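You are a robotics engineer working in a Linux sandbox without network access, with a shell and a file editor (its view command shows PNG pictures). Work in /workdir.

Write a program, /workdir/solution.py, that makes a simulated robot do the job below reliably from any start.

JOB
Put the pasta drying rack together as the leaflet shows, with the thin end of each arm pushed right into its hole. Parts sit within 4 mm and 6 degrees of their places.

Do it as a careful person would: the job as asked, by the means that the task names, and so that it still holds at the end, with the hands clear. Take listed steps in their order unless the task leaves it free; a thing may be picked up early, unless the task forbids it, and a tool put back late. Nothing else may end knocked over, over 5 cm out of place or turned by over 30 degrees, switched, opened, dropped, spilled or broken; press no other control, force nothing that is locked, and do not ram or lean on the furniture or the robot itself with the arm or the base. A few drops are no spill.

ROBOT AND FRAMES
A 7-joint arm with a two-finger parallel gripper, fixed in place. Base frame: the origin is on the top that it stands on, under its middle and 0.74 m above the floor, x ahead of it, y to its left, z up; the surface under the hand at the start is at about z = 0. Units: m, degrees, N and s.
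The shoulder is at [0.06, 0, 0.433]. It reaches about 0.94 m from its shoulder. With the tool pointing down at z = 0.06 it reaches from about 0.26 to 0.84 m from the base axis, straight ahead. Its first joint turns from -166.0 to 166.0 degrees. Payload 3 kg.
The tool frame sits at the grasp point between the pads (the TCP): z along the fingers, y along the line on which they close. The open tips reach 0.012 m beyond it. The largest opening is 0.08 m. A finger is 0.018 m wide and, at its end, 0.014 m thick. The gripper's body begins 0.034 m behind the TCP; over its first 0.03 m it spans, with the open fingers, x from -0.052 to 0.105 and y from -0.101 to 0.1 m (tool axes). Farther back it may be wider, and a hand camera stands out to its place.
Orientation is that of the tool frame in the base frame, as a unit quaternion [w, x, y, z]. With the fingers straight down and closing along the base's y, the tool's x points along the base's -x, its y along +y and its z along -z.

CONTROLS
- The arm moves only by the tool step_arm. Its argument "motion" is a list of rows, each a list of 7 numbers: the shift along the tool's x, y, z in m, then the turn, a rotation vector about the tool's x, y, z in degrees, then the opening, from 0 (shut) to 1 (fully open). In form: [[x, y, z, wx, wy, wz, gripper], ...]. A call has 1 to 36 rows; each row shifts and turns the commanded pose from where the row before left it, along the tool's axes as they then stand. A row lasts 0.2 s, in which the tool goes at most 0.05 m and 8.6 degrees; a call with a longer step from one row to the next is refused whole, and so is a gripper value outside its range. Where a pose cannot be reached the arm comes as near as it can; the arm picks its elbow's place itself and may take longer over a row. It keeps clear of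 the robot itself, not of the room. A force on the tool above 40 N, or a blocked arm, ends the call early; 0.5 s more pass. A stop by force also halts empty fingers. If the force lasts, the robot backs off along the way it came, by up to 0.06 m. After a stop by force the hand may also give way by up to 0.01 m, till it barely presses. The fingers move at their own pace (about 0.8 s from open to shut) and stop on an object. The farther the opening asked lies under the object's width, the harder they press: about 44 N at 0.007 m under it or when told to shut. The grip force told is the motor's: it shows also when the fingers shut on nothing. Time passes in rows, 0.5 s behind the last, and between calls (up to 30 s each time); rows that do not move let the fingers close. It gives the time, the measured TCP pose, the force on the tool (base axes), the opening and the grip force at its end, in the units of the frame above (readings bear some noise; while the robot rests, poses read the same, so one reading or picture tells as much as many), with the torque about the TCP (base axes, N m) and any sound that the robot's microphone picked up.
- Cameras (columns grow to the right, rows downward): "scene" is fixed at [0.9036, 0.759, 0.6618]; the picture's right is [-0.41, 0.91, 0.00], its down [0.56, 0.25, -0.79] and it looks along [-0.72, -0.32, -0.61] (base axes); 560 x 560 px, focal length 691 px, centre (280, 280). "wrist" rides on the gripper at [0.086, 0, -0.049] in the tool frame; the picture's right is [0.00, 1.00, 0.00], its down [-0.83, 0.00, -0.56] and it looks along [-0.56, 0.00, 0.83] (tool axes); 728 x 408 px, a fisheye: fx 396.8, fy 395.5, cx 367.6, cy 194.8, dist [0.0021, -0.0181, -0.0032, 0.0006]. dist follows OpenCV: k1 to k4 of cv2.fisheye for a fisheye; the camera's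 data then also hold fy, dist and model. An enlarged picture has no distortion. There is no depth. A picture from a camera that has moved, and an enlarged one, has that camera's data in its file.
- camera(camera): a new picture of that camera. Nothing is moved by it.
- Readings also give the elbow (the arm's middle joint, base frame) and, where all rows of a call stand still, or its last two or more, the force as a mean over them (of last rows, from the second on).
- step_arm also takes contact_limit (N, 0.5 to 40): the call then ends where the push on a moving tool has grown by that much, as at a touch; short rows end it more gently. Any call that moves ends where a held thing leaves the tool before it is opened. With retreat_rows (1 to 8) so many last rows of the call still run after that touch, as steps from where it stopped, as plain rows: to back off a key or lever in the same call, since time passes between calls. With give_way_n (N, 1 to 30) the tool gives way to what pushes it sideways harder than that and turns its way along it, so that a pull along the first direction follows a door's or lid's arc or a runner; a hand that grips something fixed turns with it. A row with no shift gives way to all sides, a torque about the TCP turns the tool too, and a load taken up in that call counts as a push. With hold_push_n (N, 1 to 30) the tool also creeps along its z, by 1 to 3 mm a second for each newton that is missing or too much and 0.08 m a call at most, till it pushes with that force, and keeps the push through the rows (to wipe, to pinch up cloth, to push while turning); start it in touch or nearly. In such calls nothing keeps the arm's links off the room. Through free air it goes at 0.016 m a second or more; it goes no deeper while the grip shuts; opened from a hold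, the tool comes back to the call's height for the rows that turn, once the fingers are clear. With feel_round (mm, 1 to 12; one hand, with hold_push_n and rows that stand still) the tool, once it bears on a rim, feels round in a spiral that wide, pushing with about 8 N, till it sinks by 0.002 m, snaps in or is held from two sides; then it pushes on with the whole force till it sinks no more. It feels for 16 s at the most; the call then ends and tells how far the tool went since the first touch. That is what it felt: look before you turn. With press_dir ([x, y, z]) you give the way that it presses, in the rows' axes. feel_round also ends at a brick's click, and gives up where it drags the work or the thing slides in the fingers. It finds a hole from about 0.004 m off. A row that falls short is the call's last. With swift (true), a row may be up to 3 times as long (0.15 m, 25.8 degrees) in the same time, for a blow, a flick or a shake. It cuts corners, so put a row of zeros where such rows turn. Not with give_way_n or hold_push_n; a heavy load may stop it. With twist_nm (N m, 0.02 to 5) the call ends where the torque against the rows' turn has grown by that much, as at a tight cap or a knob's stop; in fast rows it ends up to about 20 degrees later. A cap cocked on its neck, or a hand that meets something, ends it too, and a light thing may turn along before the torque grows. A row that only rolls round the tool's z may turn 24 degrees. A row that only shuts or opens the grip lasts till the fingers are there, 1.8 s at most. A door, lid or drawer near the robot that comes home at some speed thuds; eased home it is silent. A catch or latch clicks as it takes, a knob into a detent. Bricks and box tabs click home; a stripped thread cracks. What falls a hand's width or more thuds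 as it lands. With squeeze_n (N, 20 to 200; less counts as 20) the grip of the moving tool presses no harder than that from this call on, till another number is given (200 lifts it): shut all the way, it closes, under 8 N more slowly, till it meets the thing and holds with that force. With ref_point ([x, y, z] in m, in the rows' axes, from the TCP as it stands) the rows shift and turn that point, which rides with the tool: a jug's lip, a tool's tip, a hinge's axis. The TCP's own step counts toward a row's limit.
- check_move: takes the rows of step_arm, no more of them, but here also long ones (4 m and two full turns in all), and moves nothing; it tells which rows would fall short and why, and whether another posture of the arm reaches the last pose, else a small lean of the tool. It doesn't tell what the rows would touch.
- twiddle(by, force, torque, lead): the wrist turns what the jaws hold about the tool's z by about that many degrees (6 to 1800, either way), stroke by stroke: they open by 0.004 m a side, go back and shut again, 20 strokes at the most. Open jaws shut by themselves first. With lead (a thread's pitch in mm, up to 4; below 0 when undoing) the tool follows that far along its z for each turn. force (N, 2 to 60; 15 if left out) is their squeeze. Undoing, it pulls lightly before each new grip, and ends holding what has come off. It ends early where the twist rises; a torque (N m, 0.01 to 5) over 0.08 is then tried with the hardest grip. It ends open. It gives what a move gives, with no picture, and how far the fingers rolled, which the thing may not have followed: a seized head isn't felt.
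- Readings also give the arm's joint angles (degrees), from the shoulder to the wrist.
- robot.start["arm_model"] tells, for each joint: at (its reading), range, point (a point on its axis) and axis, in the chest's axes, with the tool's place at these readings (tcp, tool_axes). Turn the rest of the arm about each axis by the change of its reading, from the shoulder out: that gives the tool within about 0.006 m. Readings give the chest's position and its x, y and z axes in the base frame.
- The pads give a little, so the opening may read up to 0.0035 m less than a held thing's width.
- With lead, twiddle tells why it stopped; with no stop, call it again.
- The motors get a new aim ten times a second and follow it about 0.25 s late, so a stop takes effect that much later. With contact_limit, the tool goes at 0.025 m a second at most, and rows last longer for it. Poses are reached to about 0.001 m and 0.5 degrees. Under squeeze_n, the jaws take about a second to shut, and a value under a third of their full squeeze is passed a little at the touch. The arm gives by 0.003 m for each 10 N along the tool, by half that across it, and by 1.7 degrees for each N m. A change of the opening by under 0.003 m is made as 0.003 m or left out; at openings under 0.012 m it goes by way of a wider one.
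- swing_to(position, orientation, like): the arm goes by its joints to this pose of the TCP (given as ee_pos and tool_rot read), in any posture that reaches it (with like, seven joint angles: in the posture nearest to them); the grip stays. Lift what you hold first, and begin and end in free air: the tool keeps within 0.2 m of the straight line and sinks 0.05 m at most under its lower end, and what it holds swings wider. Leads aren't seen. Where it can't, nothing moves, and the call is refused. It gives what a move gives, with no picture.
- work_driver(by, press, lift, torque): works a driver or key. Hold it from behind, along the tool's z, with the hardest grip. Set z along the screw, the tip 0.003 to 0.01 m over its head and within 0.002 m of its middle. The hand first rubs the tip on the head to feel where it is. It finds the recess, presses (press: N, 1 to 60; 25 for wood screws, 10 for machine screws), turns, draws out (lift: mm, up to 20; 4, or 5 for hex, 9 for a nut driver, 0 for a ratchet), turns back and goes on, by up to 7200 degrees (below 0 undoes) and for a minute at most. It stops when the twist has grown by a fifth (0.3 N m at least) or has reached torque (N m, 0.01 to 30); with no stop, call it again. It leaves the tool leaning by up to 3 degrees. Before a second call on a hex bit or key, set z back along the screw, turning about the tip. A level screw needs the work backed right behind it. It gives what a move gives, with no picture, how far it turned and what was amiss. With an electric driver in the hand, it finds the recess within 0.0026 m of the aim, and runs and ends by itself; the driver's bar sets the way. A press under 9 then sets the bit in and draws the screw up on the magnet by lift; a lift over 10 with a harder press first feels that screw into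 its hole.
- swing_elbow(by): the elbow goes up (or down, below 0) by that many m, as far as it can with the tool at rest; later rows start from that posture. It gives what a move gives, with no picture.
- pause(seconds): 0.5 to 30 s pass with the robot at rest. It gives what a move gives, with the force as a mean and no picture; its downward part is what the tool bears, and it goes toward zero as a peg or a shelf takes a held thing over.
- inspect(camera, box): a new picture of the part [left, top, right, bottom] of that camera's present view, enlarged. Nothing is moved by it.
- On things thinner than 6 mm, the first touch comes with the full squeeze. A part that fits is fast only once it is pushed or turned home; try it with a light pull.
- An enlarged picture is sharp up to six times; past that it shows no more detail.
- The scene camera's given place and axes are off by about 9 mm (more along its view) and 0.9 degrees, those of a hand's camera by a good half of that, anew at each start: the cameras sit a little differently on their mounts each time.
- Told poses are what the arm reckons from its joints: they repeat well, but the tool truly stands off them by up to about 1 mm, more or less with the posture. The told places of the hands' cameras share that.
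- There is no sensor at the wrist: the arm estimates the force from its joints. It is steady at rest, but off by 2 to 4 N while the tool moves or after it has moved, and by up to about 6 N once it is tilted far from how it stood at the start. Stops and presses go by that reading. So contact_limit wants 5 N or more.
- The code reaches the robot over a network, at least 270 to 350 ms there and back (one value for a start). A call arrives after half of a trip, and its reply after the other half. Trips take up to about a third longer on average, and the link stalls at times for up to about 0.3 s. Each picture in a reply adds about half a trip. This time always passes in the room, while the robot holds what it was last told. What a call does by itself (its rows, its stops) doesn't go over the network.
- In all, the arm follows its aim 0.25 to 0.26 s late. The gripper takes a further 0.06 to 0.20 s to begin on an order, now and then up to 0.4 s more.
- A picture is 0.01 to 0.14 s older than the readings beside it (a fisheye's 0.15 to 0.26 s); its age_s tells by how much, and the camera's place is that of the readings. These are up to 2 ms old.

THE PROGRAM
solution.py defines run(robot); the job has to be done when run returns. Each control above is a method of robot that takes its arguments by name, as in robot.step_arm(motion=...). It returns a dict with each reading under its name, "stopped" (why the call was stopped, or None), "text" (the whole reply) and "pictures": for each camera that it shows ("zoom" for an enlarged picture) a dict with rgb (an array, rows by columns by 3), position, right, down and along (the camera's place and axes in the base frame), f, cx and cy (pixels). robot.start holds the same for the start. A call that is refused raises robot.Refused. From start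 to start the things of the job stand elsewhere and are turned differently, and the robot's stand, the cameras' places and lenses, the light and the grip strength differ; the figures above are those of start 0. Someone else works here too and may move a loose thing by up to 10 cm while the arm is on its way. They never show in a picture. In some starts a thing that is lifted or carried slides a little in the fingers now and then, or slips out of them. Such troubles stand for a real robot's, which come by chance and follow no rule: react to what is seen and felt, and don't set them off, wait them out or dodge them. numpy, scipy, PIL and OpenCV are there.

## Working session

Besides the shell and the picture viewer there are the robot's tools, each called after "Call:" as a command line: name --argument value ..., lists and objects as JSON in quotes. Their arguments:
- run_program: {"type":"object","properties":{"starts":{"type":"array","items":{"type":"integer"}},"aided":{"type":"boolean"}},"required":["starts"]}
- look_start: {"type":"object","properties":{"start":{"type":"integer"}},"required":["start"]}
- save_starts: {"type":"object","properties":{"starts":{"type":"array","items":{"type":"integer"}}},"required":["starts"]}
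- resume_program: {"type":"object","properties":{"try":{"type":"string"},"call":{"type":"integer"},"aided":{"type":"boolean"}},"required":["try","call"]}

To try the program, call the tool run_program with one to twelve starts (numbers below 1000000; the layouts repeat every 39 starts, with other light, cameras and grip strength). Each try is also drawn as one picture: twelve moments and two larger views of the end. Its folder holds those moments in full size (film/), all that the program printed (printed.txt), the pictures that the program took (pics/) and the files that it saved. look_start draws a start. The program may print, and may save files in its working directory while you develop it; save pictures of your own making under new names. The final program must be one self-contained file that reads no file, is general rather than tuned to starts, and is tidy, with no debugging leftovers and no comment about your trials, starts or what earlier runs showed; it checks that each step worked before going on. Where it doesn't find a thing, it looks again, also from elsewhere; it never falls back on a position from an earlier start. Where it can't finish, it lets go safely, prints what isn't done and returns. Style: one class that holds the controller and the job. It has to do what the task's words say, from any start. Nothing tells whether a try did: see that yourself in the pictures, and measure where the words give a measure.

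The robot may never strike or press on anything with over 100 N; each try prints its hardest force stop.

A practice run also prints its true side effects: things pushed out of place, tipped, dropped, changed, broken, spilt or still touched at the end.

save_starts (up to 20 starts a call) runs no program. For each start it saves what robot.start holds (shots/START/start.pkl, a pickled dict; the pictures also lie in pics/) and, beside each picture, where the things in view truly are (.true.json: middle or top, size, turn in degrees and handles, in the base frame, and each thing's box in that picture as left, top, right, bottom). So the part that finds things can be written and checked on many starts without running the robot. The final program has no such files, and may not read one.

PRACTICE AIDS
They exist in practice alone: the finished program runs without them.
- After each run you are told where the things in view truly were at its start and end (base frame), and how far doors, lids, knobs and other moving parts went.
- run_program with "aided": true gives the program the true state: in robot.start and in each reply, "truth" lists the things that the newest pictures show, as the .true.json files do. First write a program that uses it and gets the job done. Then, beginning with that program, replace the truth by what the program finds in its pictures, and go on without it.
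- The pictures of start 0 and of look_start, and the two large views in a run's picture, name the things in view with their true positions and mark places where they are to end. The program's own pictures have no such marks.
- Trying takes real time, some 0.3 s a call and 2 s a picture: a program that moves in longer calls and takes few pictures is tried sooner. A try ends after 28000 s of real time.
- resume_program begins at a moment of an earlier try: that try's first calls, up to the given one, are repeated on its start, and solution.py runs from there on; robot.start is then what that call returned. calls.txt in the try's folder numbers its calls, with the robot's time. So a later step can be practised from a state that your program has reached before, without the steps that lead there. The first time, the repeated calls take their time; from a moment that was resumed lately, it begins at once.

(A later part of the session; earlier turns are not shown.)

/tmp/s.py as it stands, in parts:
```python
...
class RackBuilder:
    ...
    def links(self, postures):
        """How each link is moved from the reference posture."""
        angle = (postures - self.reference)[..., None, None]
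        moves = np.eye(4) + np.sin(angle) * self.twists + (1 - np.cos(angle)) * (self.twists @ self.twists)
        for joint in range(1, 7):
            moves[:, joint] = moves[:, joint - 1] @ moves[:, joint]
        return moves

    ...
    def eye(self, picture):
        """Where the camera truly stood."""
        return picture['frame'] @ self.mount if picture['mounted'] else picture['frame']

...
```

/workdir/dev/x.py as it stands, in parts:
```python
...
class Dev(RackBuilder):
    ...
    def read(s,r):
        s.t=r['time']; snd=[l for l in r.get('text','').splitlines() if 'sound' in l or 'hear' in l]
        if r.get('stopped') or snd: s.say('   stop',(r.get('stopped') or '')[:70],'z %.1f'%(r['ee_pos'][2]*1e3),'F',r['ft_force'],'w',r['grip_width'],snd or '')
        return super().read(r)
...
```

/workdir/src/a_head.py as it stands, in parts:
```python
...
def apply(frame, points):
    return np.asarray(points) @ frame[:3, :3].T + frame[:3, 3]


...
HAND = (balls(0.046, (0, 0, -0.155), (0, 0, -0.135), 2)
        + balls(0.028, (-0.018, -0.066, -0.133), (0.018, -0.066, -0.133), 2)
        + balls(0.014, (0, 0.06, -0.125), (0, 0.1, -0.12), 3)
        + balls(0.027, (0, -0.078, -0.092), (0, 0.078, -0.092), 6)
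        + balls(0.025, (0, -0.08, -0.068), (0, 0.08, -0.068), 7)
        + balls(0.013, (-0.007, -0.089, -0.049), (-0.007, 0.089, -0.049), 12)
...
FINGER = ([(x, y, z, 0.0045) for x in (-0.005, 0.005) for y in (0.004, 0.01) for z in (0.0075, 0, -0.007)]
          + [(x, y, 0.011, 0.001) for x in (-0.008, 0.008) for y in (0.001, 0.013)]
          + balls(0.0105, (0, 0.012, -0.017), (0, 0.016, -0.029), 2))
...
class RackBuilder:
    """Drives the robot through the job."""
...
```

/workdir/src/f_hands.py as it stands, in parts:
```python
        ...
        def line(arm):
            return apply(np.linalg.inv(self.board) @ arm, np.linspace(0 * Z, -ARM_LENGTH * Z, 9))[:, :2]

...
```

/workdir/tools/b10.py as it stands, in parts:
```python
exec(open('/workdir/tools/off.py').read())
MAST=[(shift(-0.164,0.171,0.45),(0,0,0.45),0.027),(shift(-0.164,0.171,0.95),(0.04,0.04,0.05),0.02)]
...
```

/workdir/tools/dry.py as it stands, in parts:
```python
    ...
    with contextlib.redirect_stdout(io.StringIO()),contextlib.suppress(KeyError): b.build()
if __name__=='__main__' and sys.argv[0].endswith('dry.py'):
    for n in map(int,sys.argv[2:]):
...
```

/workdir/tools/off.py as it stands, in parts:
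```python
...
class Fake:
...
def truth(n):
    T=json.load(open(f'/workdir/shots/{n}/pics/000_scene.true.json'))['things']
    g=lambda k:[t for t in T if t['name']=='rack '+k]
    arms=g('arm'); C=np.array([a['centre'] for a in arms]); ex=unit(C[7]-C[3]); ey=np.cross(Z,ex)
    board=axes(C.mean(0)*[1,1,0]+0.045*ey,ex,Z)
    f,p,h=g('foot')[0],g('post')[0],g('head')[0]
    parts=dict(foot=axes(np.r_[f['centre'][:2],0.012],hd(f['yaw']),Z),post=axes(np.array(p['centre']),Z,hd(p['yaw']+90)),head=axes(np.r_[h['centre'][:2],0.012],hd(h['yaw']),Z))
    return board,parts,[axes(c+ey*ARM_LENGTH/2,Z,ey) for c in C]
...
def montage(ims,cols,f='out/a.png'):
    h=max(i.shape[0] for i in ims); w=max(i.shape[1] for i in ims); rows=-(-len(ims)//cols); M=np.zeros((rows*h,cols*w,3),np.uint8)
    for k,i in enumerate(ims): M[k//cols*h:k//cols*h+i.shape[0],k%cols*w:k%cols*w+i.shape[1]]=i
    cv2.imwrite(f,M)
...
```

```bash
cd /workdir && cat src/e_stock.py && cat src/g_job.py
```

```text
    # ---- Taking stock ----

    def find_board(self):
        """Finds the board roughly, from the scene camera or else by looking round with the hand."""
        for bearing in (None, None, 0, 50, -50, 100, -100):
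            if bearing is None:
                picture = self.keep(self.robot.camera(camera='scene')['pictures']['scene'], mounted=False)
            elif self.view(apply(turn(Z, bearing), 0.5 * X), 0.55, bearing, 0):
                picture = self.picture()
            for match in self.matches('board', picture, np.eye(4), 1.0)[:1]:
                self.board = self.guesses('board', picture, match)[0]
                return
        raise RuntimeError('The board with the parts is nowhere to be seen.')

    def outlooks(self):
        """Pictures of the board and the table round it, from one side after another."""
        for x, y, distance, facing, leeway in OUTLOOKS:
            if self.view(apply(self.board, (x, y, 0.02)), distance, heading(self.board[:3, 0]) + facing, leeway):
                yield self.picture()

    def map_table(self, pictures):
        """Notes where the table is bare, and how far each place is from the cloth."""
        maps = np.max([self.chart(picture, self.board, 0.5, 0.01) for picture in pictures], axis=0)
        self.bare = maps[..., 0]
        cloth = np.uint8(maps[..., 4] > np.maximum(self.bare, 0.5))
        cloth = cv2.morphologyEx(cloth, cv2.MORPH_CLOSE, np.ones((5, 5)))
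        inside, outside = (0.01 * cv2.distanceTransform(side, cv2.DIST_L2, 3) for side in (cloth, 1 - cloth))
        if inside.max() > 0.07:
            self.off_cloth = outside - inside

    def calibrate(self, pictures, things, reach):
        """Fits the board, some parts and the wrist camera's seat to the same pictures."""
        things = [('board', self.board)] + things
        fits = self.fit([(kind, place, SPREADS[kind]) for kind, place in things], pictures, reach, calibrate=True)
        self.board = fits[0][0]
        if fits[0][1] < 0.45:
            self.board, self.mount = None, np.eye(4)
            raise RuntimeError("The board isn't where it seemed to be.")

    def missing(self):
        """How many of each kind are not accounted for."""
        kinds = [kind for kind, _ in self.things() + ([self.held] if self.held else [])]
        return {kind: count - kinds.count(kind) for kind, count in KIT.items() if kinds.count(kind) < count}

    def take_stock(self):
        """Finds all parts, first where they were, looking from more and more sides while one is missing."""
        fresh = self.board is None
        if fresh:
            self.find_board()
        if not self.held:
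            self.set_opening(FULL_OPENING)
        outlooks = self.outlooks()
        pictures = list(itertools.islice(outlooks, 3))
        if fresh and pictures:
            for match in self.matches('board', pictures[0], self.board, 0.45)[:1]:
                self.board = self.guesses('board', pictures[0], match)[0]
            self.calibrate([self.board_on_table(picture) for picture in pictures], [], 0.025)
            self.calibrate(pictures, [], 0.004)
        while not self.place_foot(pictures[:4]):
            further = next(outlooks, None)
            if further is None and self.held:
                return
            if further is None:
                raise RuntimeError("The foot can't be found.")
            pictures.insert(0, further)
        if fresh:
            self.calibrate(pictures[:4], [('foot', self.parts['foot'])], 0.003)
            self.place_foot(pictures[:4])
        trusted = self.source is None or self.check_rack()
        for kind, place in self.things():
            if self.is_loose(kind, place):
                seen, support = self.fit_lying(kind, [place], pictures[:4], 0.003, self.others(place))
                self.move_part(kind, place, seen if support > 0.5 and not self.is_phantom(kind, seen) else None)
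        while True:
            for kind, count in self.missing().items():
                for place in self.spot(kind, pictures[:4], count):
                    self.move_part(kind, None, place)
            further = next(outlooks, None) if self.missing() else None
            if further is None:
                break
            pictures.insert(0, further)
        if self.missing():
            self.not_seen = []
        if fresh:
            self.calibrate(pictures[:4], self.things(), 0.003)
        self.map_table(pictures)
        self.stale = not trusted

    def is_phantom(self, kind, place):
        """Whether close looks have twice failed to show a part that seemed to lie there."""
        return sum(np.linalg.norm(middle_of(kind, place) - miss) < 0.015 for miss in self.not_seen) > 1

    def is_loose(self, kind, place):
        return any(place is arm for arm in self.loose_arms) if kind == 'arm' else kind not in self.fixed | {'foot'}

    def others(self, place):
        """The boxes of the parts that may hide the one at that place."""
        return self.boxes([(kind, other) for kind, other in self.things() if other is not place and kind != 'foot'])

    def place_foot(self, pictures):
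        """Finds the foot, much of which may be hidden; what is fixed to it goes along. Returns whether it was seen."""
        found = self.spot('foot', pictures)
        if not found and 'foot' in self.parts:
            seen, support = self.fit_lying('foot', [self.parts['foot']], pictures, 0.004, self.others(None))
            found = [seen] if support > 0.55 else []
        for foot in found:
            turned = heading((np.linalg.inv(self.parts.get('foot', foot)) @ foot)[:3, 0])
            self.parts['foot'] = foot @ turn(Z, -90 * round(turned / 90))
            self.parts.update({kind: self.home(kind) for kind in self.fixed})
        return bool(found)

    def measure_head(self, picture, hole=None):
        """The head's pose on the post, which has some play, and how well it fits the picture.

        A picture of one hole's face doesn't tell the head's height, and there it may be pushed far along that hole.
        """
        home = self.home('head')
        head = self.parts['head'] if 'head' in self.fixed else home
        if hole is None:
            head, offsets = shift(Z * (home[2, 3] - head[2, 3])) @ head, 0.004 * GRID
        else:
            offsets = [0.003 * k * turn(Z, 45 * hole)[:3, 0] for k in sorted(range(-4, 5), key=abs)]
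        masks = self.boxes([('arm', self.seat(filled) @ shift(-PIN * Z)) for filled in self.filled])
        for reach in (0.002, 0.0006, 0.0006):
            spread = (0.003, 0.003, 0.0007 if hole is None and reach < 0.001 else 0.0001, 0.1, 0.1, 2)
            guesses = [head @ shift(offset) for offset in offsets]
            head, support = self.best_fit('head', guesses, [picture], reach, spread, masks)
            top, offsets = apply(head, Z * HEAD_HEIGHT), 0.0012 * GRID
            head = axes(top, head[:3, 0], top - self.post_pivot()) @ shift(-Z * HEAD_HEIGHT)
        return head, support

    def measure_post(self, picture):
        """The post's pose in the foot, and how well it fits the picture."""
        guesses = [shift(offset) @ self.home('post') for offset in 0.004 * GRID]
        return self.best_fit('post', guesses, [picture], 0.003, (0.002, 0.002, 0.0005, 0.5, 0.5, 1))

    def post_pivot(self):
        return apply(self.parts['foot'], Z * (FOOT_HEIGHT - TENON / 2))

    def shoulder_gap(self, picture, hole):
        """How far an arm's shoulder stands off the head: the outermost edge that is too sharp for a shadow."""
        outs, angles = np.arange(0.016, -0.0005, -0.0001), np.radians(np.arange(-70, 71, 2))
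        skin = apply(self.seat(hole, 0), np.dstack(np.broadcast_arrays(
            ARM_RADIUS * np.cos(angles), ARM_RADIUS * np.sin(angles), -PIN - outs[:, None])))
        pixels = np.float32(self.project(picture, apply(np.linalg.inv(self.eye(picture)), skin)))
        shade = np.log(5 + cv2.remap(picture['smooth'], pixels[..., 0], pixels[..., 1], cv2.INTER_LINEAR))
        shown = self.in_sight(picture, skin.reshape(-1, 3), self.boxes([('head', self.parts['head'])], 0.0004))
        shown = shown.reshape(len(outs), -1)
        bend = (np.abs(shade[8:] - 2 * shade[4:-4] + shade[:-8]).mean(2) * shown[8:] * shown[:-8]).mean(1)
        return outs[8 + np.argmax(bend > 0.19)] if bend.max() > 0.19 else 0.0

    def measure_arm(self, picture, hole):
        """How far the arm of a hole stands out of it and points aside, and how well that fits the picture."""
        out, masks = self.shoulder_gap(picture, hole), self.boxes([('head', self.parts['head'])], 0.0005)
        straight = self.seat(hole, -SAG * out, out)
        arm, support = self.best_fit('arm', [straight @ swivel(yaw) for yaw in (0, 2, -2, 4, -4)], [picture], 0.002,
                                     SPREADS['in hole'], masks)
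        arm = self.fit([('arm', arm, SPREADS['in hole'])], [picture], 0.0006, masks)[0][0]
        aside = middle_of('arm', np.linalg.inv(straight) @ arm)[1]
        return (out, np.degrees(2 * aside / (ARM_LENGTH - PIN))), support

    def check_rack(self):
        """Looks at what stands on the foot, and from further sides while less is seen than should be there.

        Returns whether the look can be trusted; a held arm may hide what seems to be gone.
        """
        top = apply(self.home('head'), Z * HOLE_HEIGHT)
        fixed, seating = set(), {}
        for leeway in (180, 60, 60):
            moved = self.view(top, 0.2, heading(self.tool[:3, 0]) + 120, leeway, 0 if 'head' in self.fixed else 20)
            if not moved and leeway == 180:
                if self.held:
                    return False
                raise RuntimeError("The rack can't be looked at.")
            picture = self.zoom(top + 0.06 * np.array([X, -X, Y, -Y, 0.2 * Z, -Z]))
            head, support = self.measure_head(picture)
            if support > HEAD_SEEN:
                fixed, self.parts['head'] = {'post', 'head'}, head
                for hole in range(8):
                    seen, support = self.measure_arm(picture, hole)
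                    if support > 0.6:
                        seating[hole] = seen
            elif self.measure_post(picture)[1] > 0.8:
                fixed.add('post')
            if fixed >= self.fixed and set(seating) >= self.filled:
                break
        else:
            if self.held:
                return False
        self.fixed, self.filled, self.seating = fixed, set(seating), seating
        if fixed:
            self.parts['post'] = self.home('post')
        return True

    # ---- The post and the head ----

    def press_on(self, seat, pokes):
        """Lowers the held part onto its seat, trying at each of the offsets. Returns whether it came to bear there."""
        for x, y in pokes:
            target = self.carrying(seat @ shift(x, y, 0))
            self.glide(shift(0.036 * Z) @ target, 0.01)
            self.glide(shift(-0.012 * Z) @ target, 0.002, contact_limit=9)
            if -0.009 < self.tool[2, 3] - target[2, 3] < 0.011:
                self.glide(shift(Z * (self.tool[2, 3] - self.aim[2, 3])) @ self.aim, 0.002)
                return True
            self.glide(shift(0.036 * Z) @ target, 0.01)
        self.glide(shift(0.07 * Z) @ target, 0.01)
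        return False

    def over_seat(self, seats):
        """Carries the held part over the handiest of several equal seats, and returns that."""
        strokes = [[shift(rise * Z) @ self.carrying(seat) for rise in (0.075, 0.035, 0)] for seat in seats]
        number = self.go(strokes, [0] * len(seats), opening=OPENINGS[self.held[0]])
        if number is None:
            raise RuntimeError(f"The {self.held[0]} can't be brought to its place.")
        return seats[number]

    def centre_camera(self):
        """The pads centre what they hold, so an offset that shows there is the camera's. Far views stay as they are."""
        aside = 1.25 * self.held[1][1, 3]
        self.mount = self.mount @ nudge([-aside, 0, 0, 0, aside / 0.35, 0])

    def feel_end(self, seat):
        """Touches the foot beside its socket to learn where the held post ends, which the camera can't see."""
        target = self.carrying(shift(Z * TENON) @ seat @ shift(0.02, 0, 0))
        self.glide(shift(0.03 * Z) @ target, 0.01)
        if self.glide(shift(-0.035 * Z) @ target, 0.002, contact_limit=9):
            raise RuntimeError("The post doesn't reach down to the foot.")
        self.held = 'post', self.held[1] @ shift(Z * (self.tool[2, 3] - target[2, 3]))
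        self.glide(shift(0.012 * Z) @ self.aim, 0.006)

    def mount_post(self):
        """Step 2: the post goes into the foot."""
        foot, taken = self.parts['foot'], self.held
        if self.view(middle_of('foot', foot), 0.28, 0):
            picture = self.picture()
            self.check_load(picture)
            self.centre_camera()
            self.held = taken
            foot, support = self.fit_lying('foot', [foot], [picture], 0.003)
            if support < 0.6:
                raise RuntimeError("The foot isn't where it was.")
            self.parts['foot'] = foot
        seat = self.over_seat([self.home('post') @ turn(Z, 90 * k) @ turn(X, 180) for k in range(4)])
        self.check_load(self.zoom(apply(self.tool @ self.held[1], [-0.02 * Z, 0.07 * Z]), 0.02))
        slid = np.linalg.norm(apply(self.held[1], POST_REACH * Z) - apply(taken[1], POST_REACH * Z)) > 0.004
        self.held = ('post', self.squared(*self.held)) if slid else taken
        self.feel_end(seat)
        if not self.press_on(seat, POKES):
            raise RuntimeError("The post didn't go into the foot.")
        self.leave_on_rack()

    def leave_on_rack(self):
        """Lets go of the post or the head and looks whether it stays."""
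        kind = self.held[0]
        self.fixed.add(kind)
        self.parts[kind] = self.home(kind)
        self.let_go(self.aim @ shift(-0.055 * Z))
        self.check_rack()
        if kind not in self.fixed:
            raise RuntimeError(f"The {kind} didn't stay in its place.")

    def mount_head(self):
        """Step 3: the head goes onto the post. Its square socket fits one way in two."""
        for pokes, twist in itertools.product((POKES[:1], POKES[:5]), (0, 45)):
            seat = self.over_seat([self.home('head') @ turn(Z, 90 * k + twist) for k in range(4)])
            picture = self.picture()
            self.check_load(picture)
            post, support = self.measure_post(picture)
            if support < 0.5:
                raise RuntimeError("The post isn't where it was.")
            lean = apply(post, Z * POST_REACH) - apply(self.home('post'), Z * POST_REACH)
            if self.press_on(shift(lean * [1, 1, 0]) @ seat, pokes):
                self.leave_on_rack()
                return
        raise RuntimeError("The head didn't go onto the post.")

    # ---- The arms ----

    @staticmethod
    def open_holes(filled):
        """Steps 4 and 5: the holes square to the foot's sides come before the diagonal ones."""
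        return [hole for hole in range(0, 8, 2) if hole not in filled] or [h for h in range(8) if h not in filled]

    def follow_head(self, picture, hole=None):
        """Measures where the head now leans to."""
        head, support = self.measure_head(picture, hole)
        if support < 0.6:
            raise RuntimeError("The head isn't where it was.")
        self.parts['head'] = head

    def face_picture(self, hole):
        return self.zoom(apply(self.seat(hole), [(0, 0.024, -0.035), (0, -0.024, -0.035), (0.01, 0, 0.01)]), 0.003)

    def insertion(self, hole, roll, grip):
        """The tool's poses as an arm's tip is over the head, back, before the hole, just in, further and past home."""
        stages = (0.042, 0.03), (-0.01, 0.03), (-0.007, 0), (0.007, 0), (0.011, 0), (PIN + 0.007, 0)
        return [shift(rise * Z) @ self.seat(hole, ENTRY_SLOPE, PIN - depth) @ turn(Z, roll) @ np.linalg.inv(grip)
                for depth, rise in stages]

    def mount_arm(self):
        """The held arm goes into a hole, unless it has swung in the fingers so that another way is needed."""
        options, grip = list(itertools.product(self.open_holes(self.filled), ROLLS)), self.held[1]
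        number = self.go([self.insertion(hole, roll, grip) for hole, roll in options],
                         [abs(roll) / 25 + 10 * (hole != self.next_hole) for hole, roll in options],
                         opening=OPENINGS['arm'], loaded=3)
        if number is None:
            self.next_hole = None
            return
        hole, roll = options[number]
        for rise in (0, -0.001, 0.001):
            picture = self.zoom(np.vstack([apply(self.parts['head'], SHAPES['head'][0]), self.tool[:3, 3]]), 0.006)
            if not self.measure_load(picture) or self.held[1][2, 2] < -0.5:
                self.held = 'hanging arm', np.eye(4)
                self.glide(self.insertion(hole, roll, grip)[1])
                raise RuntimeError('The arm has swung down in the fingers.')
            if gap(grip, self.held[1])[1] > 6:
                return
            self.follow_head(picture)
            if self.enter(hole, roll, rise):
                self.push_home(hole)
                return
        raise RuntimeError("The arm didn't find its hole.")

    def eased(self, target, rise):
        """Poses that go to the target and there ease the held arm up and down, so that its pin doesn't bind."""
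        return between(self.aim, target, 0.002, 1) + [shift(rise * share * Z) @ target
                                                     for share in (0.5, 1, 1, 0.5, 0, -0.5, -1, -1, -0.5, 0)]

    def pin_depth(self, hole):
        """How far the held arm's pin is in a hole, wherever it has pushed the head; 0 if that doesn't show."""
        head, support = self.measure_head(self.face_picture(hole), hole)
        seat = head @ np.linalg.inv(self.parts['head']) @ self.seat(hole)
        return (np.linalg.inv(seat) @ self.tool @ self.held[1])[2, 3] + PIN if support > 0.6 else 0

    def enter(self, hole, roll, rise):
        """From over the head, sets the held arm's pin in a hole. Returns whether it went in, and else goes back.

        A pin that rests on the rim tips the post through its play, and the hole rises with that. A pin
        that the head follows on the way back is in after all.
        """
        over, back, before, just_in, further, _ = shift(rise * Z) @ self.insertion(hole, roll, self.held[1])
        self.run_rows(between(self.aim, back, 0.015, 4) + between(back, before, 0.01, 4) + [before])
        for target, enough in ((just_in, 0.0035), (shift(0.0015 * Z) @ further, 0.0035), (before, 0.001)):
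            self.run_rows(self.eased(target, 0.0015), contact_limit=9)
            if self.pin_depth(hole) > enough:
                return True
        self.run_rows(between(self.aim, back, 0.01, 4) + between(back, over, 0.015, 4) + [over])
        return False

    def twist(self):
        """How far the head is turned in its play."""
        return heading((np.linalg.inv(self.home('head')) @ self.parts['head'])[:3, 0])

    def push_home(self, hole):
        """Pushes the held arm in till the post has given all it can, eases the post back, lets go and looks."""
        head = self.parts['head']
        untwist = head @ turn(Z, np.clip(-self.twist(), -2.5, 2.5)) @ np.linalg.inv(head)
        seat = untwist @ self.seat(hole, ENTRY_SLOPE)
        inward = unit(seat[:3, 2] * [1, 1, 0])
        pivot = apply(self.parts['foot'], Z * FOOT_HEIGHT) + POST_HALF * inward
        lean = np.degrees((head - self.home('head'))[:3, 3] @ inward / (head[2, 3] - pivot[2]))
        home = self.carrying(axes(seat[:3, 3], (self.tool @ self.held[1])[:3, 0], seat[:3, 2]))

        def leaning(angle):
            tilt = turn(np.cross(Z, inward), angle - np.clip(lean - 0.5, 0, 1))
            return shift(pivot) @ tilt @ shift(-pivot) @ home

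        for angle, rise in ((1.3, 0.001), (1.9, 0.0015), (2.3, 0.002)):
            self.run_rows(self.eased(leaning(angle), rise), contact_limit=9)
            if self.pin_depth(hole) > PIN - SEATED:
                self.glide(leaning(0.6), 0.001)
                break
        away = self.aim @ shift(-0.035 * Z)
        overhang = ((away @ self.wrist @ self.mount)[:3, 3] - seat[:3, 3]) @ inward + PIN
        self.let_go(shift(-inward * np.clip(overhang - 0.006, 0, 0.025)) @ away)
        self.filled.add(hole)
        picture = self.face_picture(hole)
        self.follow_head(picture, hole)
        seen, support = self.measure_arm(picture, hole)
        if support < 0.6:
            raise RuntimeError("The arm didn't stay in its hole.")
        self.seating[hole] = seen

    def push_again(self, hole):
        """Takes hold of an arm that stands out of its hole or points aside, and pushes it home."""
        out, yaw = self.seating.pop(hole)
        arm = self.seat(hole, -SAG * out, out) @ swivel(yaw)
        self.filled.remove(hole)
        self.move_part('arm', None, arm)
        if not (self.take_hold('arm', arm, self.grips('arm'), in_hole=True) and self.held):
            raise RuntimeError("An arm on the rack can't be reached.")
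        self.push_home(hole)

    def onward_costs(self, grips, strokes):
        """For each of several strokes of an arm, how awkward it is with each of the grips."""
        held = np.array([self.squared('arm', np.linalg.inv(on)) for _, on, _ in grips])
        _, samples, groups = np.unique(held[:, 0].round(2), True, True, axis=0)
        costs = np.full((len(strokes), len(samples)), np.inf)
        strokes = [stroke @ grip for stroke in np.array(strokes) for grip in np.linalg.inv(held[samples])]
        for number, _, cost in self.choose(strokes, [0] * len(strokes), OPENINGS['arm'], loaded=0)[::-1]:
            costs.flat[number] = cost
        return costs[:, groups]

    def hole_costs(self, grips):
        """For each empty hole, how awkward it is to put an arm in with each of the grips."""
        filled, costs = self.filled, {}
        for hole in set(range(8)) - filled:
            self.filled = filled | {0, 2, 4, 6} if hole % 2 else filled
            by_roll = self.onward_costs(grips, [self.insertion(hole, roll, np.eye(4)) for roll in ROLLS])
            costs[hole] = (by_roll + np.abs(ROLLS)[:, None] / 25).min(0)
        self.filled = filled
        return costs

    def ways_to_take(self, arms, grips):
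        """For each lying arm the grips that reach it: their numbers and costs, and which holes' arms bar them."""
        strokes = np.array([[arm @ above, arm @ on] for arm in arms for above, on, _ in grips])
        ranked = self.choose(strokes, [cost for *_, cost in grips] * len(arms), OPENINGS['arm'], 0.0015, loaded=0)
        if not ranked:
            return [(np.zeros(0, int), np.zeros(0), np.zeros((0, 8), bool))] * len(arms)
        numbers, first, costs = map(np.array, zip(*ranked))
        postures = np.vstack([first, self.solve(strokes[numbers, 1], first, 6, 0.05)[0]])
        room = [self.clearance(postures, OPENINGS['arm'], False, self.boxes([('arm', self.seat(hole))]))
                for hole in range(8)]
        barred = np.reshape(room, (8, 2, -1)).min(1).T < 0.014
        which, numbers = np.divmod(numbers, len(grips))
        return [(numbers[which == k], costs[which == k], barred[which == k]) for k in range(len(arms))]

    def schedule(self, grips, hole_costs):
        """Orders the loose arms and the holes so that the rack bars the way to as few arms as can be.

        Returns (arm, hole, whether the arm has first to be laid elsewhere) for each.
        """
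        ways = [self.ways_to_take([arm], grips)[0] for arm in self.loose_arms]

        @functools.cache
        def step_cost(arm, hole, filled):
            numbers, costs, barred = ways[arm]
            costs = (costs + hole_costs[hole][numbers])[~barred[:, list(filled)].any(1)]
            return costs.min(initial=RELAY_COST)

        @functools.cache
        def best(arms, filled):
            plans = []
            for arm, hole in itertools.product(arms, self.open_holes(filled)):
                cost, (rest_cost, rest) = step_cost(arm, hole, filled), best(arms - {arm}, filled | {hole})
                plans.append((cost + rest_cost, [(arm, hole, cost == RELAY_COST)] + rest))
            return min(plans, default=(0, []))

        plan = best(frozenset(range(len(ways))), frozenset(self.filled))[1]
        return [(self.loose_arms[arm], hole, barred) for arm, hole, barred in plan]

    def fetch_arm(self):
        """Picks up the next arm, or first one that couldn't be taken in its turn and has to be laid elsewhere."""
        def pick(arm, grips, onward):
            grips = [(above, on, cost + more) for (above, on, cost), more in zip(grips, onward) if more < np.inf]
            return grips and self.pick('arm', arm, grips)

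        grips, any_grips = self.grips('arm'), self.grips('arm', any_way=True)
        hole_costs = self.hole_costs(grips)
        plan = self.schedule(grips, hole_costs)
        self.next_hole = None
        barred = [arm for arm, _, relay in plan if relay]
        spots = self.free_spots() if barred else []
        if spots:
            strokes = [[shift(rise * Z) @ spot for rise in (0.05, 0.008)] for spot, _ in spots]
            costs = (self.onward_costs(any_grips, strokes) + [[cost] for _, cost in spots]).min(0)
            if any(pick(arm, any_grips, costs) for arm in barred):
                return
            if self.shoves < 2 and any(self.shove('arm', arm) for arm in barred):
                return
        for arm, hole, _ in plan:
            self.next_hole = hole if hole in self.open_holes(self.filled) else plan[0][1]
            if pick(arm, grips, hole_costs[self.next_hole]):
                return
        if not any(self.shove('arm', arm) for arm in barred):
            raise RuntimeError('No loose arm can be taken.')

    # ---- The job ----

    def advance(self):
        """Does the next piece of the job."""
        if self.stale and not (self.held and self.held[0] != 'arm'):
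            self.take_stock()
        if self.held and (self.stale or self.misfits > 2 or not self.mountable()):
            self.set_aside()
        elif self.held:
            self.misfits += 1
            {'post': self.mount_post, 'head': self.mount_head, 'arm': self.mount_arm}[self.held[0]]()
        elif 'head' not in self.fixed:
            kind = 'head' if 'post' in self.fixed else 'post'
            place = self.parts.get(kind)
            if place is None or not (self.pick(kind, place, self.grips(kind)) or self.shove(kind, place)):
                raise RuntimeError(f"The {kind} can't be taken.")
        elif self.unseated():
            self.push_again(self.unseated()[0])
        elif len(self.filled) in STRAIGHT and len(self.filled) != self.reviewed:
            self.review()
        else:
            self.fetch_arm()

    def unseated(self):
        return [hole for hole, (out, _) in self.seating.items() if out > SEATED]

    def review(self):
        """Looks the rack over at the end of steps 4 and 5, and straightens the arm that has crept farthest."""
        count = len(self.filled)
        self.check_rack()
        if len(self.filled) != count:
            raise RuntimeError("The rack doesn't hold the arms that were put in.")
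        if self.unseated():
            return
        aside, hole = max((max(abs(yaw), abs(0.8 * yaw + self.twist())), hole)
                          for hole, (_, yaw) in self.seating.items())
        if aside < STRAIGHT[count] or self.straightened == 5:
            self.reviewed, self.straightened = count, 0
        else:
            self.straightened += 1
            self.push_again(hole)

    def mountable(self):
        """Whether the held part is the one that is due, and held so that it can go in."""
        kind, grip = self.held
        if kind == 'arm':
            return 'head' in self.fixed and self.next_hole is not None and np.linalg.norm(grip[:3, 3]) > 0.03
        return kind == 'post' or 'post' in self.fixed

    def give_up(self):
        """Lays down what is held, draws back and tells what is left to do."""
        with contextlib.suppress(*self.setbacks):
            if self.held:
                self.set_aside()
            if self.board is not None:
                self.view(self.board[:3, 3], 0.5, 0)
        with contextlib.suppress(*self.setbacks):
            if self.held:
                self.glide(shift(-self.aim[2, 3] * Z) @ self.aim, 0.005, contact_limit=6)
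                self.let_go(self.aim @ shift(-0.05 * Z))
        left = [f'the {kind} is not in place' for kind in ('post', 'head') if kind not in self.fixed]
        seated = len(self.seating) - len(self.unseated())
        print('Not done:', ', '.join(left + [f'{8 - seated} of the 8 arms are not seen right in their holes']) + '.')

    def build(self):
        """Works on till the rack is complete or many tries in a row have brought it no further."""
        furthest = tries = 0
        while self.reviewed < 8 and tries < 40:
            try:
                self.advance()
                tries += 1
            except self.setbacks as setback:
                print(setback)
                self.stale = True
                tries += 3
            if len(self.fixed) + len(self.filled) > furthest:
                furthest, tries = len(self.fixed) + len(self.filled), 0
        if self.reviewed < 8:
            self.give_up()
        else:
            self.glide(shift(0.08 * Z) @ self.aim)
            print('The rack is put together.')


def run(robot):
    RackBuilder(robot).build()
```

```bash
cd /workdir && cat src/c_vision.py | head -150; cat dev/mast.py; cat tools/b2.py; ls shots | wc -l
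```

```text
    # ---- Pictures ----

    @staticmethod
    def camera_pose(picture):
        return pose(np.column_stack([picture[key] for key in ('right', 'down', 'along')]), picture['position'])

    def keep(self, picture, mounted=True):
        """Adds the camera's pose, the hand's state and a smoothed copy to a picture.

        The wrist camera's pose is derived from the tool's, so that what is seen agrees with what is commanded.
        """
        frame = self.tool @ self.wrist if mounted else self.camera_pose(picture)
        smooth = cv2.GaussianBlur(picture['rgb'].astype(np.float32), (0, 0), 0.8)
        return dict(picture, frame=frame, smooth=smooth, width=self.width, load=self.held, mounted=mounted)

    def picture(self):
        return self.keep(self.robot.camera(camera='wrist')['pictures']['wrist'])

    def zoom(self, points, border=0.008):
        """An enlarged wrist picture of the part of the view that shows these points."""
        seen = apply(np.linalg.inv(self.tool @ self.wrist @ self.mount), points)
        pixels = self.project(self.lens, seen)
        size = np.array(self.lens['rgb'].shape[1::-1])
        reach = np.ptp(np.clip(pixels, 0, size), axis=0).max() / 2 + border * self.lens['f'] / seen[:, 2].mean()
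        reach = np.clip(reach, 40, size[1] / 2)
        middle = np.clip((pixels.min(0) + pixels.max(0)) / 2, reach, size - reach)
        box = np.r_[middle - reach, middle + reach].round().astype(int).tolist()
        return self.keep(self.robot.inspect(camera='wrist', box=box)['pictures']['zoom'])

    def eye(self, picture):
        """Where the camera truly stood."""
        return picture['frame'] @ self.mount if picture['mounted'] else picture['frame']

    def hand_in(self, picture):
        return picture['frame'] @ np.linalg.inv(self.wrist)

    @staticmethod
    def project(picture, points):
        """Pixels of points given in the camera's frame."""
        flat = points[..., :2] / np.maximum(points[..., 2:], 1e-4)
        if 'dist' in picture:
            radius = np.linalg.norm(flat, axis=-1, keepdims=True) + 1e-9
            angle = np.arctan(radius)
            flat = flat * angle * np.polyval([*picture['dist'][::-1], 1], angle ** 2) / radius
        return flat * [picture['f'], picture.get('fy', picture['f'])] + [picture['cx'] - 0.5, picture['cy'] - 0.5]

    def in_sight(self, picture, points, boxes=()):
        """Which points lie in the picture with neither the hand nor one of the boxes before them."""
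        eye = self.eye(picture)
        seen = apply(np.linalg.inv(eye), points)
        pixels = self.project(picture, seen)
        clear = (seen[:, 2] > 0.015) & ((pixels > 3) & (pixels < np.array(picture['rgb'].shape[1::-1]) - 4)).all(1)
        boxes = list(boxes)
        if picture['mounted']:
            for side, (y, z, half) in itertools.product((-1, 1), FINGER_BOXES):
                frame = self.hand_in(picture) @ shift(0, side * (picture['width'] / 2 + y), z)
                boxes.append((frame, half, 0.0015))
            if picture['load']:
                kind, grip = picture['load']
                boxes += self.boxes([(kind, self.hand_in(picture) @ grip)], 0.001)
        for frame, half, padding in boxes:
            back = np.linalg.inv(frame)
            origin = apply(back, eye[:3, 3])
            rays = apply(back, points) - origin + 1e-12
            hits = (np.array([-1, 1])[:, None, None] * (np.array(half) + padding) - origin) / rays
            enter, leave = hits.min(0).max(1), hits.max(0).min(1)
            clear &= (enter > leave) | (enter > 1) | (leave < 0)
        return clear

    # ---- Measuring parts by their outlines ----

    def outline(self, picture, kind, place, fine=True):
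        """Points along a part's outline in its own frame, their normals in the picture, and which are on its rim."""
        view = np.linalg.inv(self.eye(picture)) @ place
        near = fine and np.linalg.norm(view[:3, 3]) < picture['f'] / 4000
        pieces = [apply(view, corners) for corners in SHAPES[kind] + FACES.get(kind, []) * int(near)]
        solids = set(range(len(SHAPES[kind])))
        flats = [np.float32(piece[:, :2] / np.maximum(piece[:, 2:], 0.002)) for piece in pieces]
        hulls = [cv2.convexHull(flat, returnPoints=False).ravel() for flat in flats]
        points, normals, rims = [], [], []
        for k, (piece, hull) in enumerate(zip(pieces, hulls)):
            first, along = piece[hull], piece[np.roll(hull, -1)] - piece[hull]
            lengths = np.linalg.norm(self.project(picture, first + along) - self.project(picture, first), axis=1)
            ends = np.r_[0, np.cumsum(np.minimum(lengths, 3000) + 1e-6)]
            side, share = np.divmod(np.interp(np.arange(2, ends[-1], 5), ends, np.arange(len(ends))), 1)
            side = side.astype(int)
            on = first[side] + share[:, None] * along[side]
            tangent = unit(self.project(picture, on + 1e-4 * unit(along[side])) - self.project(picture, on))
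            outer = np.ones(len(on), bool)
            for other in solids - {k} if k in solids else ():
                ring = flats[other][hulls[other]]
                out = unit((np.roll(ring, -1, 0) - ring)[:, ::-1] * [1, -1])
                outer &= (((on[:, :2] / on[:, 2:])[:, None] - ring) * out).sum(2).max(1) > 2 / picture['f']
            points.append(on[outer])
            normals.append(tangent[outer, ::-1] * [1, -1])
            rims += [k in solids] * outer.sum()
        return apply(np.linalg.inv(view), np.vstack(points)), np.vstack(normals), np.array(rims, bool)

    @staticmethod
    def edges(picture, pixels, normals, reach, on_table):
        """How far along each normal the best edge lies, in pixels, and whether there is one.

        On the pale table an arm's shadow stands out more than the arm, so there the hue counts most.
        """
        steps = np.arange(-reach - 1.5, reach + 1.6, 0.5)
        profile = 0
        for aside in (-1.5, 0, 1.5):
            spots = np.float32(pixels[:, None] + steps[:, None] * normals[:, None]
                               + aside * normals[:, None, ::-1] * [1, -1])
            profile += cv2.remap(picture['smooth'], spots[..., 0], spots[..., 1], cv2.INTER_CUBIC,
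                                 borderMode=cv2.BORDER_REPLICATE) / 3
        warmth = profile[..., 0] - profile[..., 2]
        warmth *= WARMTH_WEIGHT / (profile[..., 0] + profile[..., 2] + 30) if on_table else 1.4
        profile = np.dstack([profile, warmth])
        strength, steps = np.linalg.norm(profile[:, 2:] - profile[:, :-2], axis=2), steps[1:-1]
        left, here, right = strength[:, :-2], strength[:, 1:-1], strength[:, 2:]
        score = here * ((here >= left) & (here > right)) * np.exp(-0.5 * (steps[1:-1] / reach) ** 2)
        best = np.arange(len(pixels)), score.argmax(1)
        bend = np.minimum(left[best] - 2 * here[best] + right[best], -1e-6)
        return steps[1:-1][best[1]] + 0.25 * (left[best] - right[best]) / bend, score[best] > 4

    def fit(self, things, pictures, reach, boxes=(), calibrate=False):
        """Lays the outlines of things on the edges in the pictures.

        Each thing is (kind, guessed pose, spread), the spread being how far the guess may be
        off along and about its own axes (m, degrees). With calibrate, the wrist camera's seat
        is fitted too. Returns for each thing its pose, its support (the share of its outline
        that lies on edges) and how many points of that outline are in sight.
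        """
        spreads = np.array([spread for _, _, spread in things] + [MOUNT_SPREAD], float)
        spreads[:, 3:] = np.radians(spreads[:, 3:])
        spreads = spreads.ravel() * np.repeat([1] * len(things) + [calibrate], 6)
        moves, mount, fine = np.zeros((len(things) + 1, 6)), self.mount, reach < 0.001
        for reach in [*np.geomspace(reach, 0.0006, 2 + int(np.log2(reach / 0.0004))), 0.0004, 0.0004]:
            rows, misses, support = [], [], np.zeros((len(things), 2))
            for (k, (kind, guess, _)), picture in itertools.product(enumerate(things), pictures):
                place = guess @ nudge(moves[k])
                points, normals, on_rim = self.outline(picture, kind, place, fine)
                shown = self.in_sight(picture, apply(place, points), boxes)
                if shown.sum() < 5:
                    continue
                view = np.linalg.inv(self.eye(picture)) @ place
                points, normals, seen = points[shown], normals[shown], apply(view, points[shown])
                pixels = self.project(picture, seen)
                window = max(2.0, reach * picture['f'] / np.median(np.linalg.norm(seen, axis=1)))
                miss, found = self.edges(picture, pixels, normals, window, kind == 'arm' and guess[2, 3] < BOARD_TOP)
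                support[k] += np.exp(-(2 * miss[found] / window) ** 2).sum(), on_rim[shown].sum()
                slope = np.column_stack([((self.project(picture, seen + 1e-6 * way) - pixels) * normals).sum(1) / 1e-6
                                         for way in np.eye(3)])

def run(robot):
    b=Dev(robot)
    def job():
        b.take_stock()
        for target,dist,facing,spread,lean in (((-0.16,0.165,0.12),0.3,-90,30,20),((-0.16,0.165,0.12),0.35,180,30,30),((-0.16,0.165,0.12),0.35,120,30,30),
                ((-0.16,0.165,0.12),0.3,0,180,0),((-0.16,0.165,0.8),0.4,180,180,85),((-0.16,0.165,0.9),0.5,-120,30,95),((-0.16,0.165,0.9),0.5,120,30,95)):
            if b.view(np.array(target),dist,facing,spread,lean): b.picture(); print('seen',len(b.log),b.tool[:3,3])
            else: print('no')
    drive(b,job)
exec(open('tools/off.py').read())
import os
for n in sorted(int(x) for x in os.listdir('shots')):
    if n<int(sys.argv[1]): continue
    b=RackBuilder(Fake(n))
    try: b.board=truth(n)[0]
    except Exception: pass
    r=[round(float(b.clearance(b.joints[None],boxes=[box])[0]),3) for box in b.obstacles()]
    print(n,n%39,np.degrees(b.joints).round(),b.tool[:3,3],np.round(b.robot.start['elbow'],2),'mast',r[2],'min',min(r),int(np.argmin(r)),b.clearance(b.joints[None]))
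61
```

```bash
cd /workdir && python tools/b2.py 0 | awk '{print}' | sort -t' ' -k1,1n | cut -c1-170; grep -n "def view" -A32 src/*.py | head -60
```

```text
0 0 [ 73. -20.  13. 153.   6.  46.  81.] [0.091 0.393 0.344] [ 0.03 -0.02  0.76] mast 0.061 min 0.061 2 [0.029]
1 1 [  0.  -8.   3. 150.   1.  38.   3.] [0.485 0.023 0.3  ] [0.1  0.   0.76] mast 0.109 min 0.109 2 [0.051]
2 2 [ 59.  -5.   3. 137.   0.  48.  61.] [0.29  0.425 0.352] [0.08 0.05 0.75] mast 0.085 min 0.085 2 [0.085]
3 3 [ 14.   0.   0. 141.   0.  38.  14.] [0.522 0.114 0.291] [0.14 0.02 0.75] mast 0.136 min 0.136 2 [0.087]
4 4 [ 43.   1.   0. 132.   0.  47.  43.] [0.436 0.352 0.341] [0.12 0.06 0.75] mast 0.126 min 0.126 2 [0.111]
5 5 [ 40. -10.   2. 153.   0.  37.  41.] [0.367 0.271 0.296] [0.08 0.02 0.76] mast 0.094 min 0.094 2 [0.04]
6 6 [ 64.  -8.   2. 146.   0.  42.  66.] [0.238 0.409 0.319] [0.07 0.04 0.76] mast 0.08 min 0.08 2 [0.064]
7 7 [ 15. -18. -44. 146. -16.  48. -16.] [ 0.44  -0.205  0.345] [ 0.04 -0.06  0.75] mast 0.097 min 0.097 2 [0.055]
8 8 [ 27.  -3. -29. 148.  -2.  34.  -0.] [ 0.501 -0.015  0.275] [ 0.13 -0.01  0.75] mast 0.13 min 0.13 2 [0.065]
9 9 [  8. -14. -25. 148.  -8.  46. -10.] [ 0.47 -0.12  0.34] [ 0.06 -0.04  0.76] mast 0.098 min 0.098 2 [0.052]
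10 10 [ 52.  -6.   2. 151.   0.  35.  54.] [0.305 0.344 0.281] [0.09 0.04 0.76] mast 0.091 min 0.066 4 [0.051]
11 11 [ 11. -16.   1. 154.   0.  42.  12.] [0.451 0.081 0.321] [ 0.05 -0.    0.76] mast 0.096 min 0.096 2 [0.031]
12 12 [ 85.   4.   1. 136.  -0.  41.  86.] [0.098 0.503 0.299] [0.07 0.1  0.74] mast 0.054 min 0.054 2 [0.054]
13 13 [-60.   2.  -0. 134.   0.  44. -60.] [ 0.31 -0.44  0.32] [ 0.11 -0.08  0.75] mast 0.139 min 0.139 2 [0.106]
14 14 [ 73. -19.   1. 154.   1.  45.  74.] [0.167 0.379 0.339] [ 0.05 -0.02  0.76] mast 0.098 min 0.098 2 [0.028]
15 15 [ -3. -20.   0. 151.   0.  48.  -3.] [ 0.46  -0.023  0.358] [0.03 0.   0.76] mast 0.075 min 0.075 2 [0.035]
16 16 [ 25.   8.   0. 136.  -0.  35.  26.] [0.516 0.217 0.261] [0.18 0.05 0.73] mast 0.145 min 0.021 4 [0.021]
17 17 [ 23.  -7. -30. 151.  -6.  36.  -3.] [ 0.482 -0.054  0.283] [ 0.1  -0.03  0.75] mast 0.121 min 0.121 2 [0.053]
18 18 [ 35.  -2.   2. 149.   0.  33.  37.] [0.407 0.263 0.267] [0.12 0.04 0.75] mast 0.124 min 0.124 2 [0.062]
19 19 [ 28. -12.   2. 147.   1.  46.  29.] [0.435 0.214 0.342] [0.07 0.01 0.76] mast 0.096 min 0.096 2 [0.055]
20 20 [ 31.   2.   0. 134.   0.  44.  31.] [0.493 0.265 0.318] [0.14 0.05 0.75] mast 0.137 min 0.137 2 [0.107]
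21 21 [-76.  -9.  -1. 154.  -0.  35. -76.] [ 0.154 -0.396  0.284] [ 0.07 -0.03  0.76] mast 0.11 min 0.11 2 [0.039]
22 22 [ 36.  -7.   3. 139.   0.  48.  39.] [0.427 0.299 0.353] [0.09 0.03 0.76] mast 0.106 min 0.106 2 [0.083]
23 23 [-32. -11.  -0. 155.  -0.  36. -32.] [ 0.4   -0.213  0.292] [ 0.08 -0.01  0.76] mast 0.092 min 0.092 2 [0.035]
24 24 [ 67. -10.   1. 151.   0.  38.  68.] [0.218 0.389 0.301] [0.07 0.03 0.76] mast 0.081 min 0.081 2 [0.047]
25 25 [ 55. -22.  48. 156.  24.  41.  82.] [-0.006  0.38   0.3  ] [-0.03 -0.02  0.75] mast -0.02 min -0.02 2 [-0.02]
26 26 [-71.  -1.  -2. 132.  -0.  49. -73.] [ 0.205 -0.488  0.356] [ 0.08 -0.07  0.75] mast 0.131 min 0.131 2 [0.107]
27 27 [ 50.  -0.   1. 131.   0.  49.  51.] [0.382 0.401 0.353] [0.11 0.06 0.75] mast 0.108 min 0.108 2 [0.108]
28 28 [ 19.  -8.   2. 150.   1.  38.  22.] [0.458 0.16  0.299] [0.1  0.02 0.76] mast 0.118 min 0.118 2 [0.054]
29 29 [ 53.   7.   1. 136.  -0.  37.  54.] [0.358 0.407 0.272] [0.13 0.1  0.74] mast 0.122 min 0.082 4 [0.082]
30 30 [ 18.  -7.   3. 150.   1.  37.  20.] [0.461 0.152 0.291] [0.1  0.02 0.76] mast 0.12 min 0.12 2 [0.054]
31 31 [-57.   4.  -1. 135.   0.  41. -58.] [ 0.327 -0.431  0.3  ] [ 0.11 -0.09  0.74] mast 0.143 min 0.143 2 [0.108]
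32 32 [ 41. -12.   2. 142.   0.  49.  43.] [0.388 0.308 0.362] [0.07 0.01 0.76] mast 0.09 min 0.09 2 [0.068]
33 33 [ 72.  -6.   3. 143.   1.  43.  75.] [0.176 0.444 0.328] [0.07 0.05 0.76] mast 0.073 min 0.073 2 [0.073]
34 34 [ 60. -16.   3. 148.   1.  48.  62.] [0.253 0.374 0.354] [ 0.05 -0.    0.76] mast 0.083 min 0.083 2 [0.048]
35 35 [ 59.  -1.   1. 146.   0.  35.  60.] [0.286 0.392 0.276] [0.1  0.07 0.75] mast 0.092 min 0.092 2 [0.073]
36 36 [ 23. -11.   2. 141.   0.  50.  25.] [0.473 0.191 0.37 ] [0.08 0.01 0.76] mast 0.105 min 0.105 2 [0.072]
37 37 [ 76.  -0.   1. 136.   0.  44.  76.] [0.178 0.48  0.321] [0.08 0.08 0.75] mast 0.07 min 0.07 2 [0.07]
38 38 [  7.  -2.   2. 141.   0.  42.   9.] [0.528 0.073 0.313] [0.13 0.01 0.75] mast 0.128 min 0.128 2 [0.084]
39 0 [ 66.  -7.  26. 148.   5.  39.  88.] [0.048 0.44  0.3  ] [0.04 0.05 0.76] mast 0.056 min 0.056 2 [0.056]
207 12 [ 53. -52.  64. 157.  51.  64.  76.] [-0.086  0.325  0.33 ] [-0.14 -0.13  0.66] mast -0.076 min -0.076 2 [-0.076]
402 12 [ 68.  -1.   1. 147.   0.  34.  69.] [0.221 0.417 0.27 ] [0.09 0.07 0.75] mast 0.079 min 0.079 2 [0.07]
404 14 [ 96. -20.  15. 150.   7.  50. 106.] [-0.083  0.381  0.363] [ 0.04 -0.03  0.76] mast -0.04 min -0.04 2 [-0.04]
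415 25 [ 11. -16.   2. 146.   1.  50.  12.] [0.476 0.095 0.37 ] [0.05 0.   0.76] mast 0.093 min 0.093 2 [0.053]
423 33 [ 19.  -5.   4. 150.   1.  35.  22.] [0.458 0.161 0.279] [0.11 0.02 0.76] mast 0.124 min 0.124 2 [0.056]
427 37 [ 60.  -2.   1. 146.   0.  36.  62.] [0.274 0.4   0.283] [0.09 0.06 0.75] mast 0.088 min 0.088 2 [0.073]
429 0 [ 98.   4.  -1. 133.   0.  42.  97.] [-0.001  0.512  0.308] [0.05 0.11 0.74] mast 0.036 min 0.036 2 [0.036]
441 12 [ 48. -49.  74. 158.  59.  58.  73.] [-0.088  0.324  0.281] [-0.15 -0.11  0.66] mast -0.085 min -0.085 2 [-0.085]
454 25 [ 87.   4.   0. 129.   0.  47.  87.] [0.089 0.528 0.332] [0.07 0.1  0.74] mast 0.051 min 0.051 2 [0.051]
466 37 [ 26.   1.   0. 134.   0.  44.  26.] [0.514 0.222 0.324] [0.14 0.04 0.75] mast 0.137 min 0.137 2 [0.105]
468 0 [ 57. -10.  36. 149.   9.  40.  86.] [0.041 0.432 0.305] [0.03 0.04 0.76] mast 0.051 min 0.051 2 [0.051]
480 12 [ 90.   5.  -0. 131.   0.  44.  90.] [0.06  0.523 0.312] [0.06 0.11 0.74] mast 0.045 min 0.045 2 [0.045]
493 25 [ 58. -22.  42. 152.  20.  46.  83.] [0.001 0.397 0.333] [-0.02 -0.02  0.75] mast -0.009 min -0.009 2 [-0.009]
507 0 [ 55. -10.   2. 141.   1.  49.  57.] [0.305 0.388 0.359] [0.07 0.03 0.76] mast 0.084 min 0.084 2 [0.074]
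519 12 [130.  13. -23. 130.   8.  39. 101.] [-0.09   0.516  0.27 ] [-0.01  0.13  0.72] mast -0.017 min -0.017 2 [-0.017]
532 25 [107.   9. -14. 130.   3.  41.  91.] [0.034 0.531 0.291] [0.04 0.13 0.73] mast 0.025 min 0.025 2 [0.025]
558 12 [ 72. -11.   2. 142.   0.  49.  73.] [0.189 0.434 0.363] [0.06 0.02 0.76] mast 0.081 min 0.081 2 [0.07]
571 25 [122.  10. -23. 130.   6.  40.  94.] [-0.016  0.526  0.285] [0.02 0.13 0.73] mast 0.005 min 0.005 2 [0.005]
597 12 [ 71.  -7.   3. 148.   1.  40.  73.] [0.181 0.421 0.306] [0.07 0.04 0.76] mast 0.075 min 0.075 2 [0.06]
610 25 [127.  14. -27. 126.  10.  42.  94.] [-0.037  0.542  0.282] [0.   0.14 0.72] mast -0.015 min -0.015 2 [-0.015]
636 12 [ 55. -10.   2. 156.   1.  34.  56.] [0.277 0.33  0.279] [0.07 0.02 0.76] mast 0.084 min 0.084 2 [0.031]
src/d_find.py:154:    def view(self, target, distance, facing, spread=180, lean=0):
src/d_find.py-155-        """Moves so that the wrist camera sees a point from that distance, if it can.
src/d_find.py-156-
src/d_find.py-157-        The camera's side of the hand points toward `facing`, give or take `spread`, and
src/d_find.py-158-        the line of sight leans that way by about `lean`.
src/d_find.py-159-        """
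src/d_find.py-160-        sight = self.wrist[:3, 3] + distance * turn(Y, -SIGHT)[:3, 2]
src/d_find.py-161-        poses, costs = [], []
src/d_find.py-162-        for yaw, pitch, bank in itertools.product(range(-150, 181, 30), (0, -15, 12), (0, -15, 15, -30, 30)):
src/d_find.py-163-            if abs(yaw) <= spread or (spread == 0 and yaw == 180):
src/d_find.py-164-                down = turn(Z, facing + yaw) @ turn(X, 180)
src/d_find.py-165-                poses.append([shift(target) @ down @ turn(X, bank) @ turn(Y, SIGHT + lean + pitch) @ shift(-sight)])
src/d_find.py-166-                costs.append(abs(pitch) / 20 + abs(bank) / 25 + (abs(yaw) / 120 if 0 < spread < 180 else 0))
src/d_find.py-167-        return self.go(poses, costs, least=0.02) is not None
```

```bash
cd /workdir && cat > tools/b11.py <<'EOF'
exec(open('/workdir/tools/off.py').read())
def spheres(b,q):
    finger = np.array(FINGER) + [0, 0.04, 0, 0]
    hand = np.vstack([np.array(HAND), finger, finger * [1, -1, 1, 1]])
    rows = dict(b.link_balls); rows[6] = np.c_[apply(b.flange, hand[:, :3]), hand[:, 3]]
    m=b.links(q[None])[0]
    return np.vstack([np.c_[apply(m[j],r[:,:3]),r[:,3],[j]*len(r)] for j,r in rows.items()])
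def top(b,q,title):
    im=np.full((500,500,3),255,np.uint8); P=lambda p:(int(250-p[1]*380),int(250-p[0]*380))
    for s in sorted(spheres(b,q),key=lambda s:s[2]):
        cv2.circle(im,P(s),int(s[3]*380),[(0,0,0),(0,0,0),(200,0,0),(0,160,0),(0,0,220),(200,0,200),(90,90,90)][int(s[4])],1)
    cv2.circle(im,P((-0.164,0.171)),10,(0,0,0),-1)
    cv2.line(im,P(apply(b.board,(-1,0.4,0))),P(apply(b.board,(1,0.4,0))),(0,0,0),2)
    c=[P(apply(b.board,(x,y,0))) for x,y in((-.33,-.15),(.33,-.15),(.33,.15),(-.33,.15))]
    cv2.polylines(im,[np.array(c)],True,(0,120,200),1)
    cv2.putText(im,title,(5,20),0,0.5,(0,0,0),1); return im
if __name__=='__main__':
    ims=[]
    for n in (207,441,404,25):
        b=RackBuilder(Fake(n)); b.board=truth(n)[0]; ims.append(top(b,b.joints,str(n)))
    for n in (207,441):
        b=RackBuilder(Fake(n)); b.board=truth(n)[0]; ims.append(top(b,b.joints-np.radians(40)*np.eye(7)[3],str(n)+' elbow opened 40'))
    montage(ims,3)
EOF
python tools/b11.py
```

```text
(no output)
```

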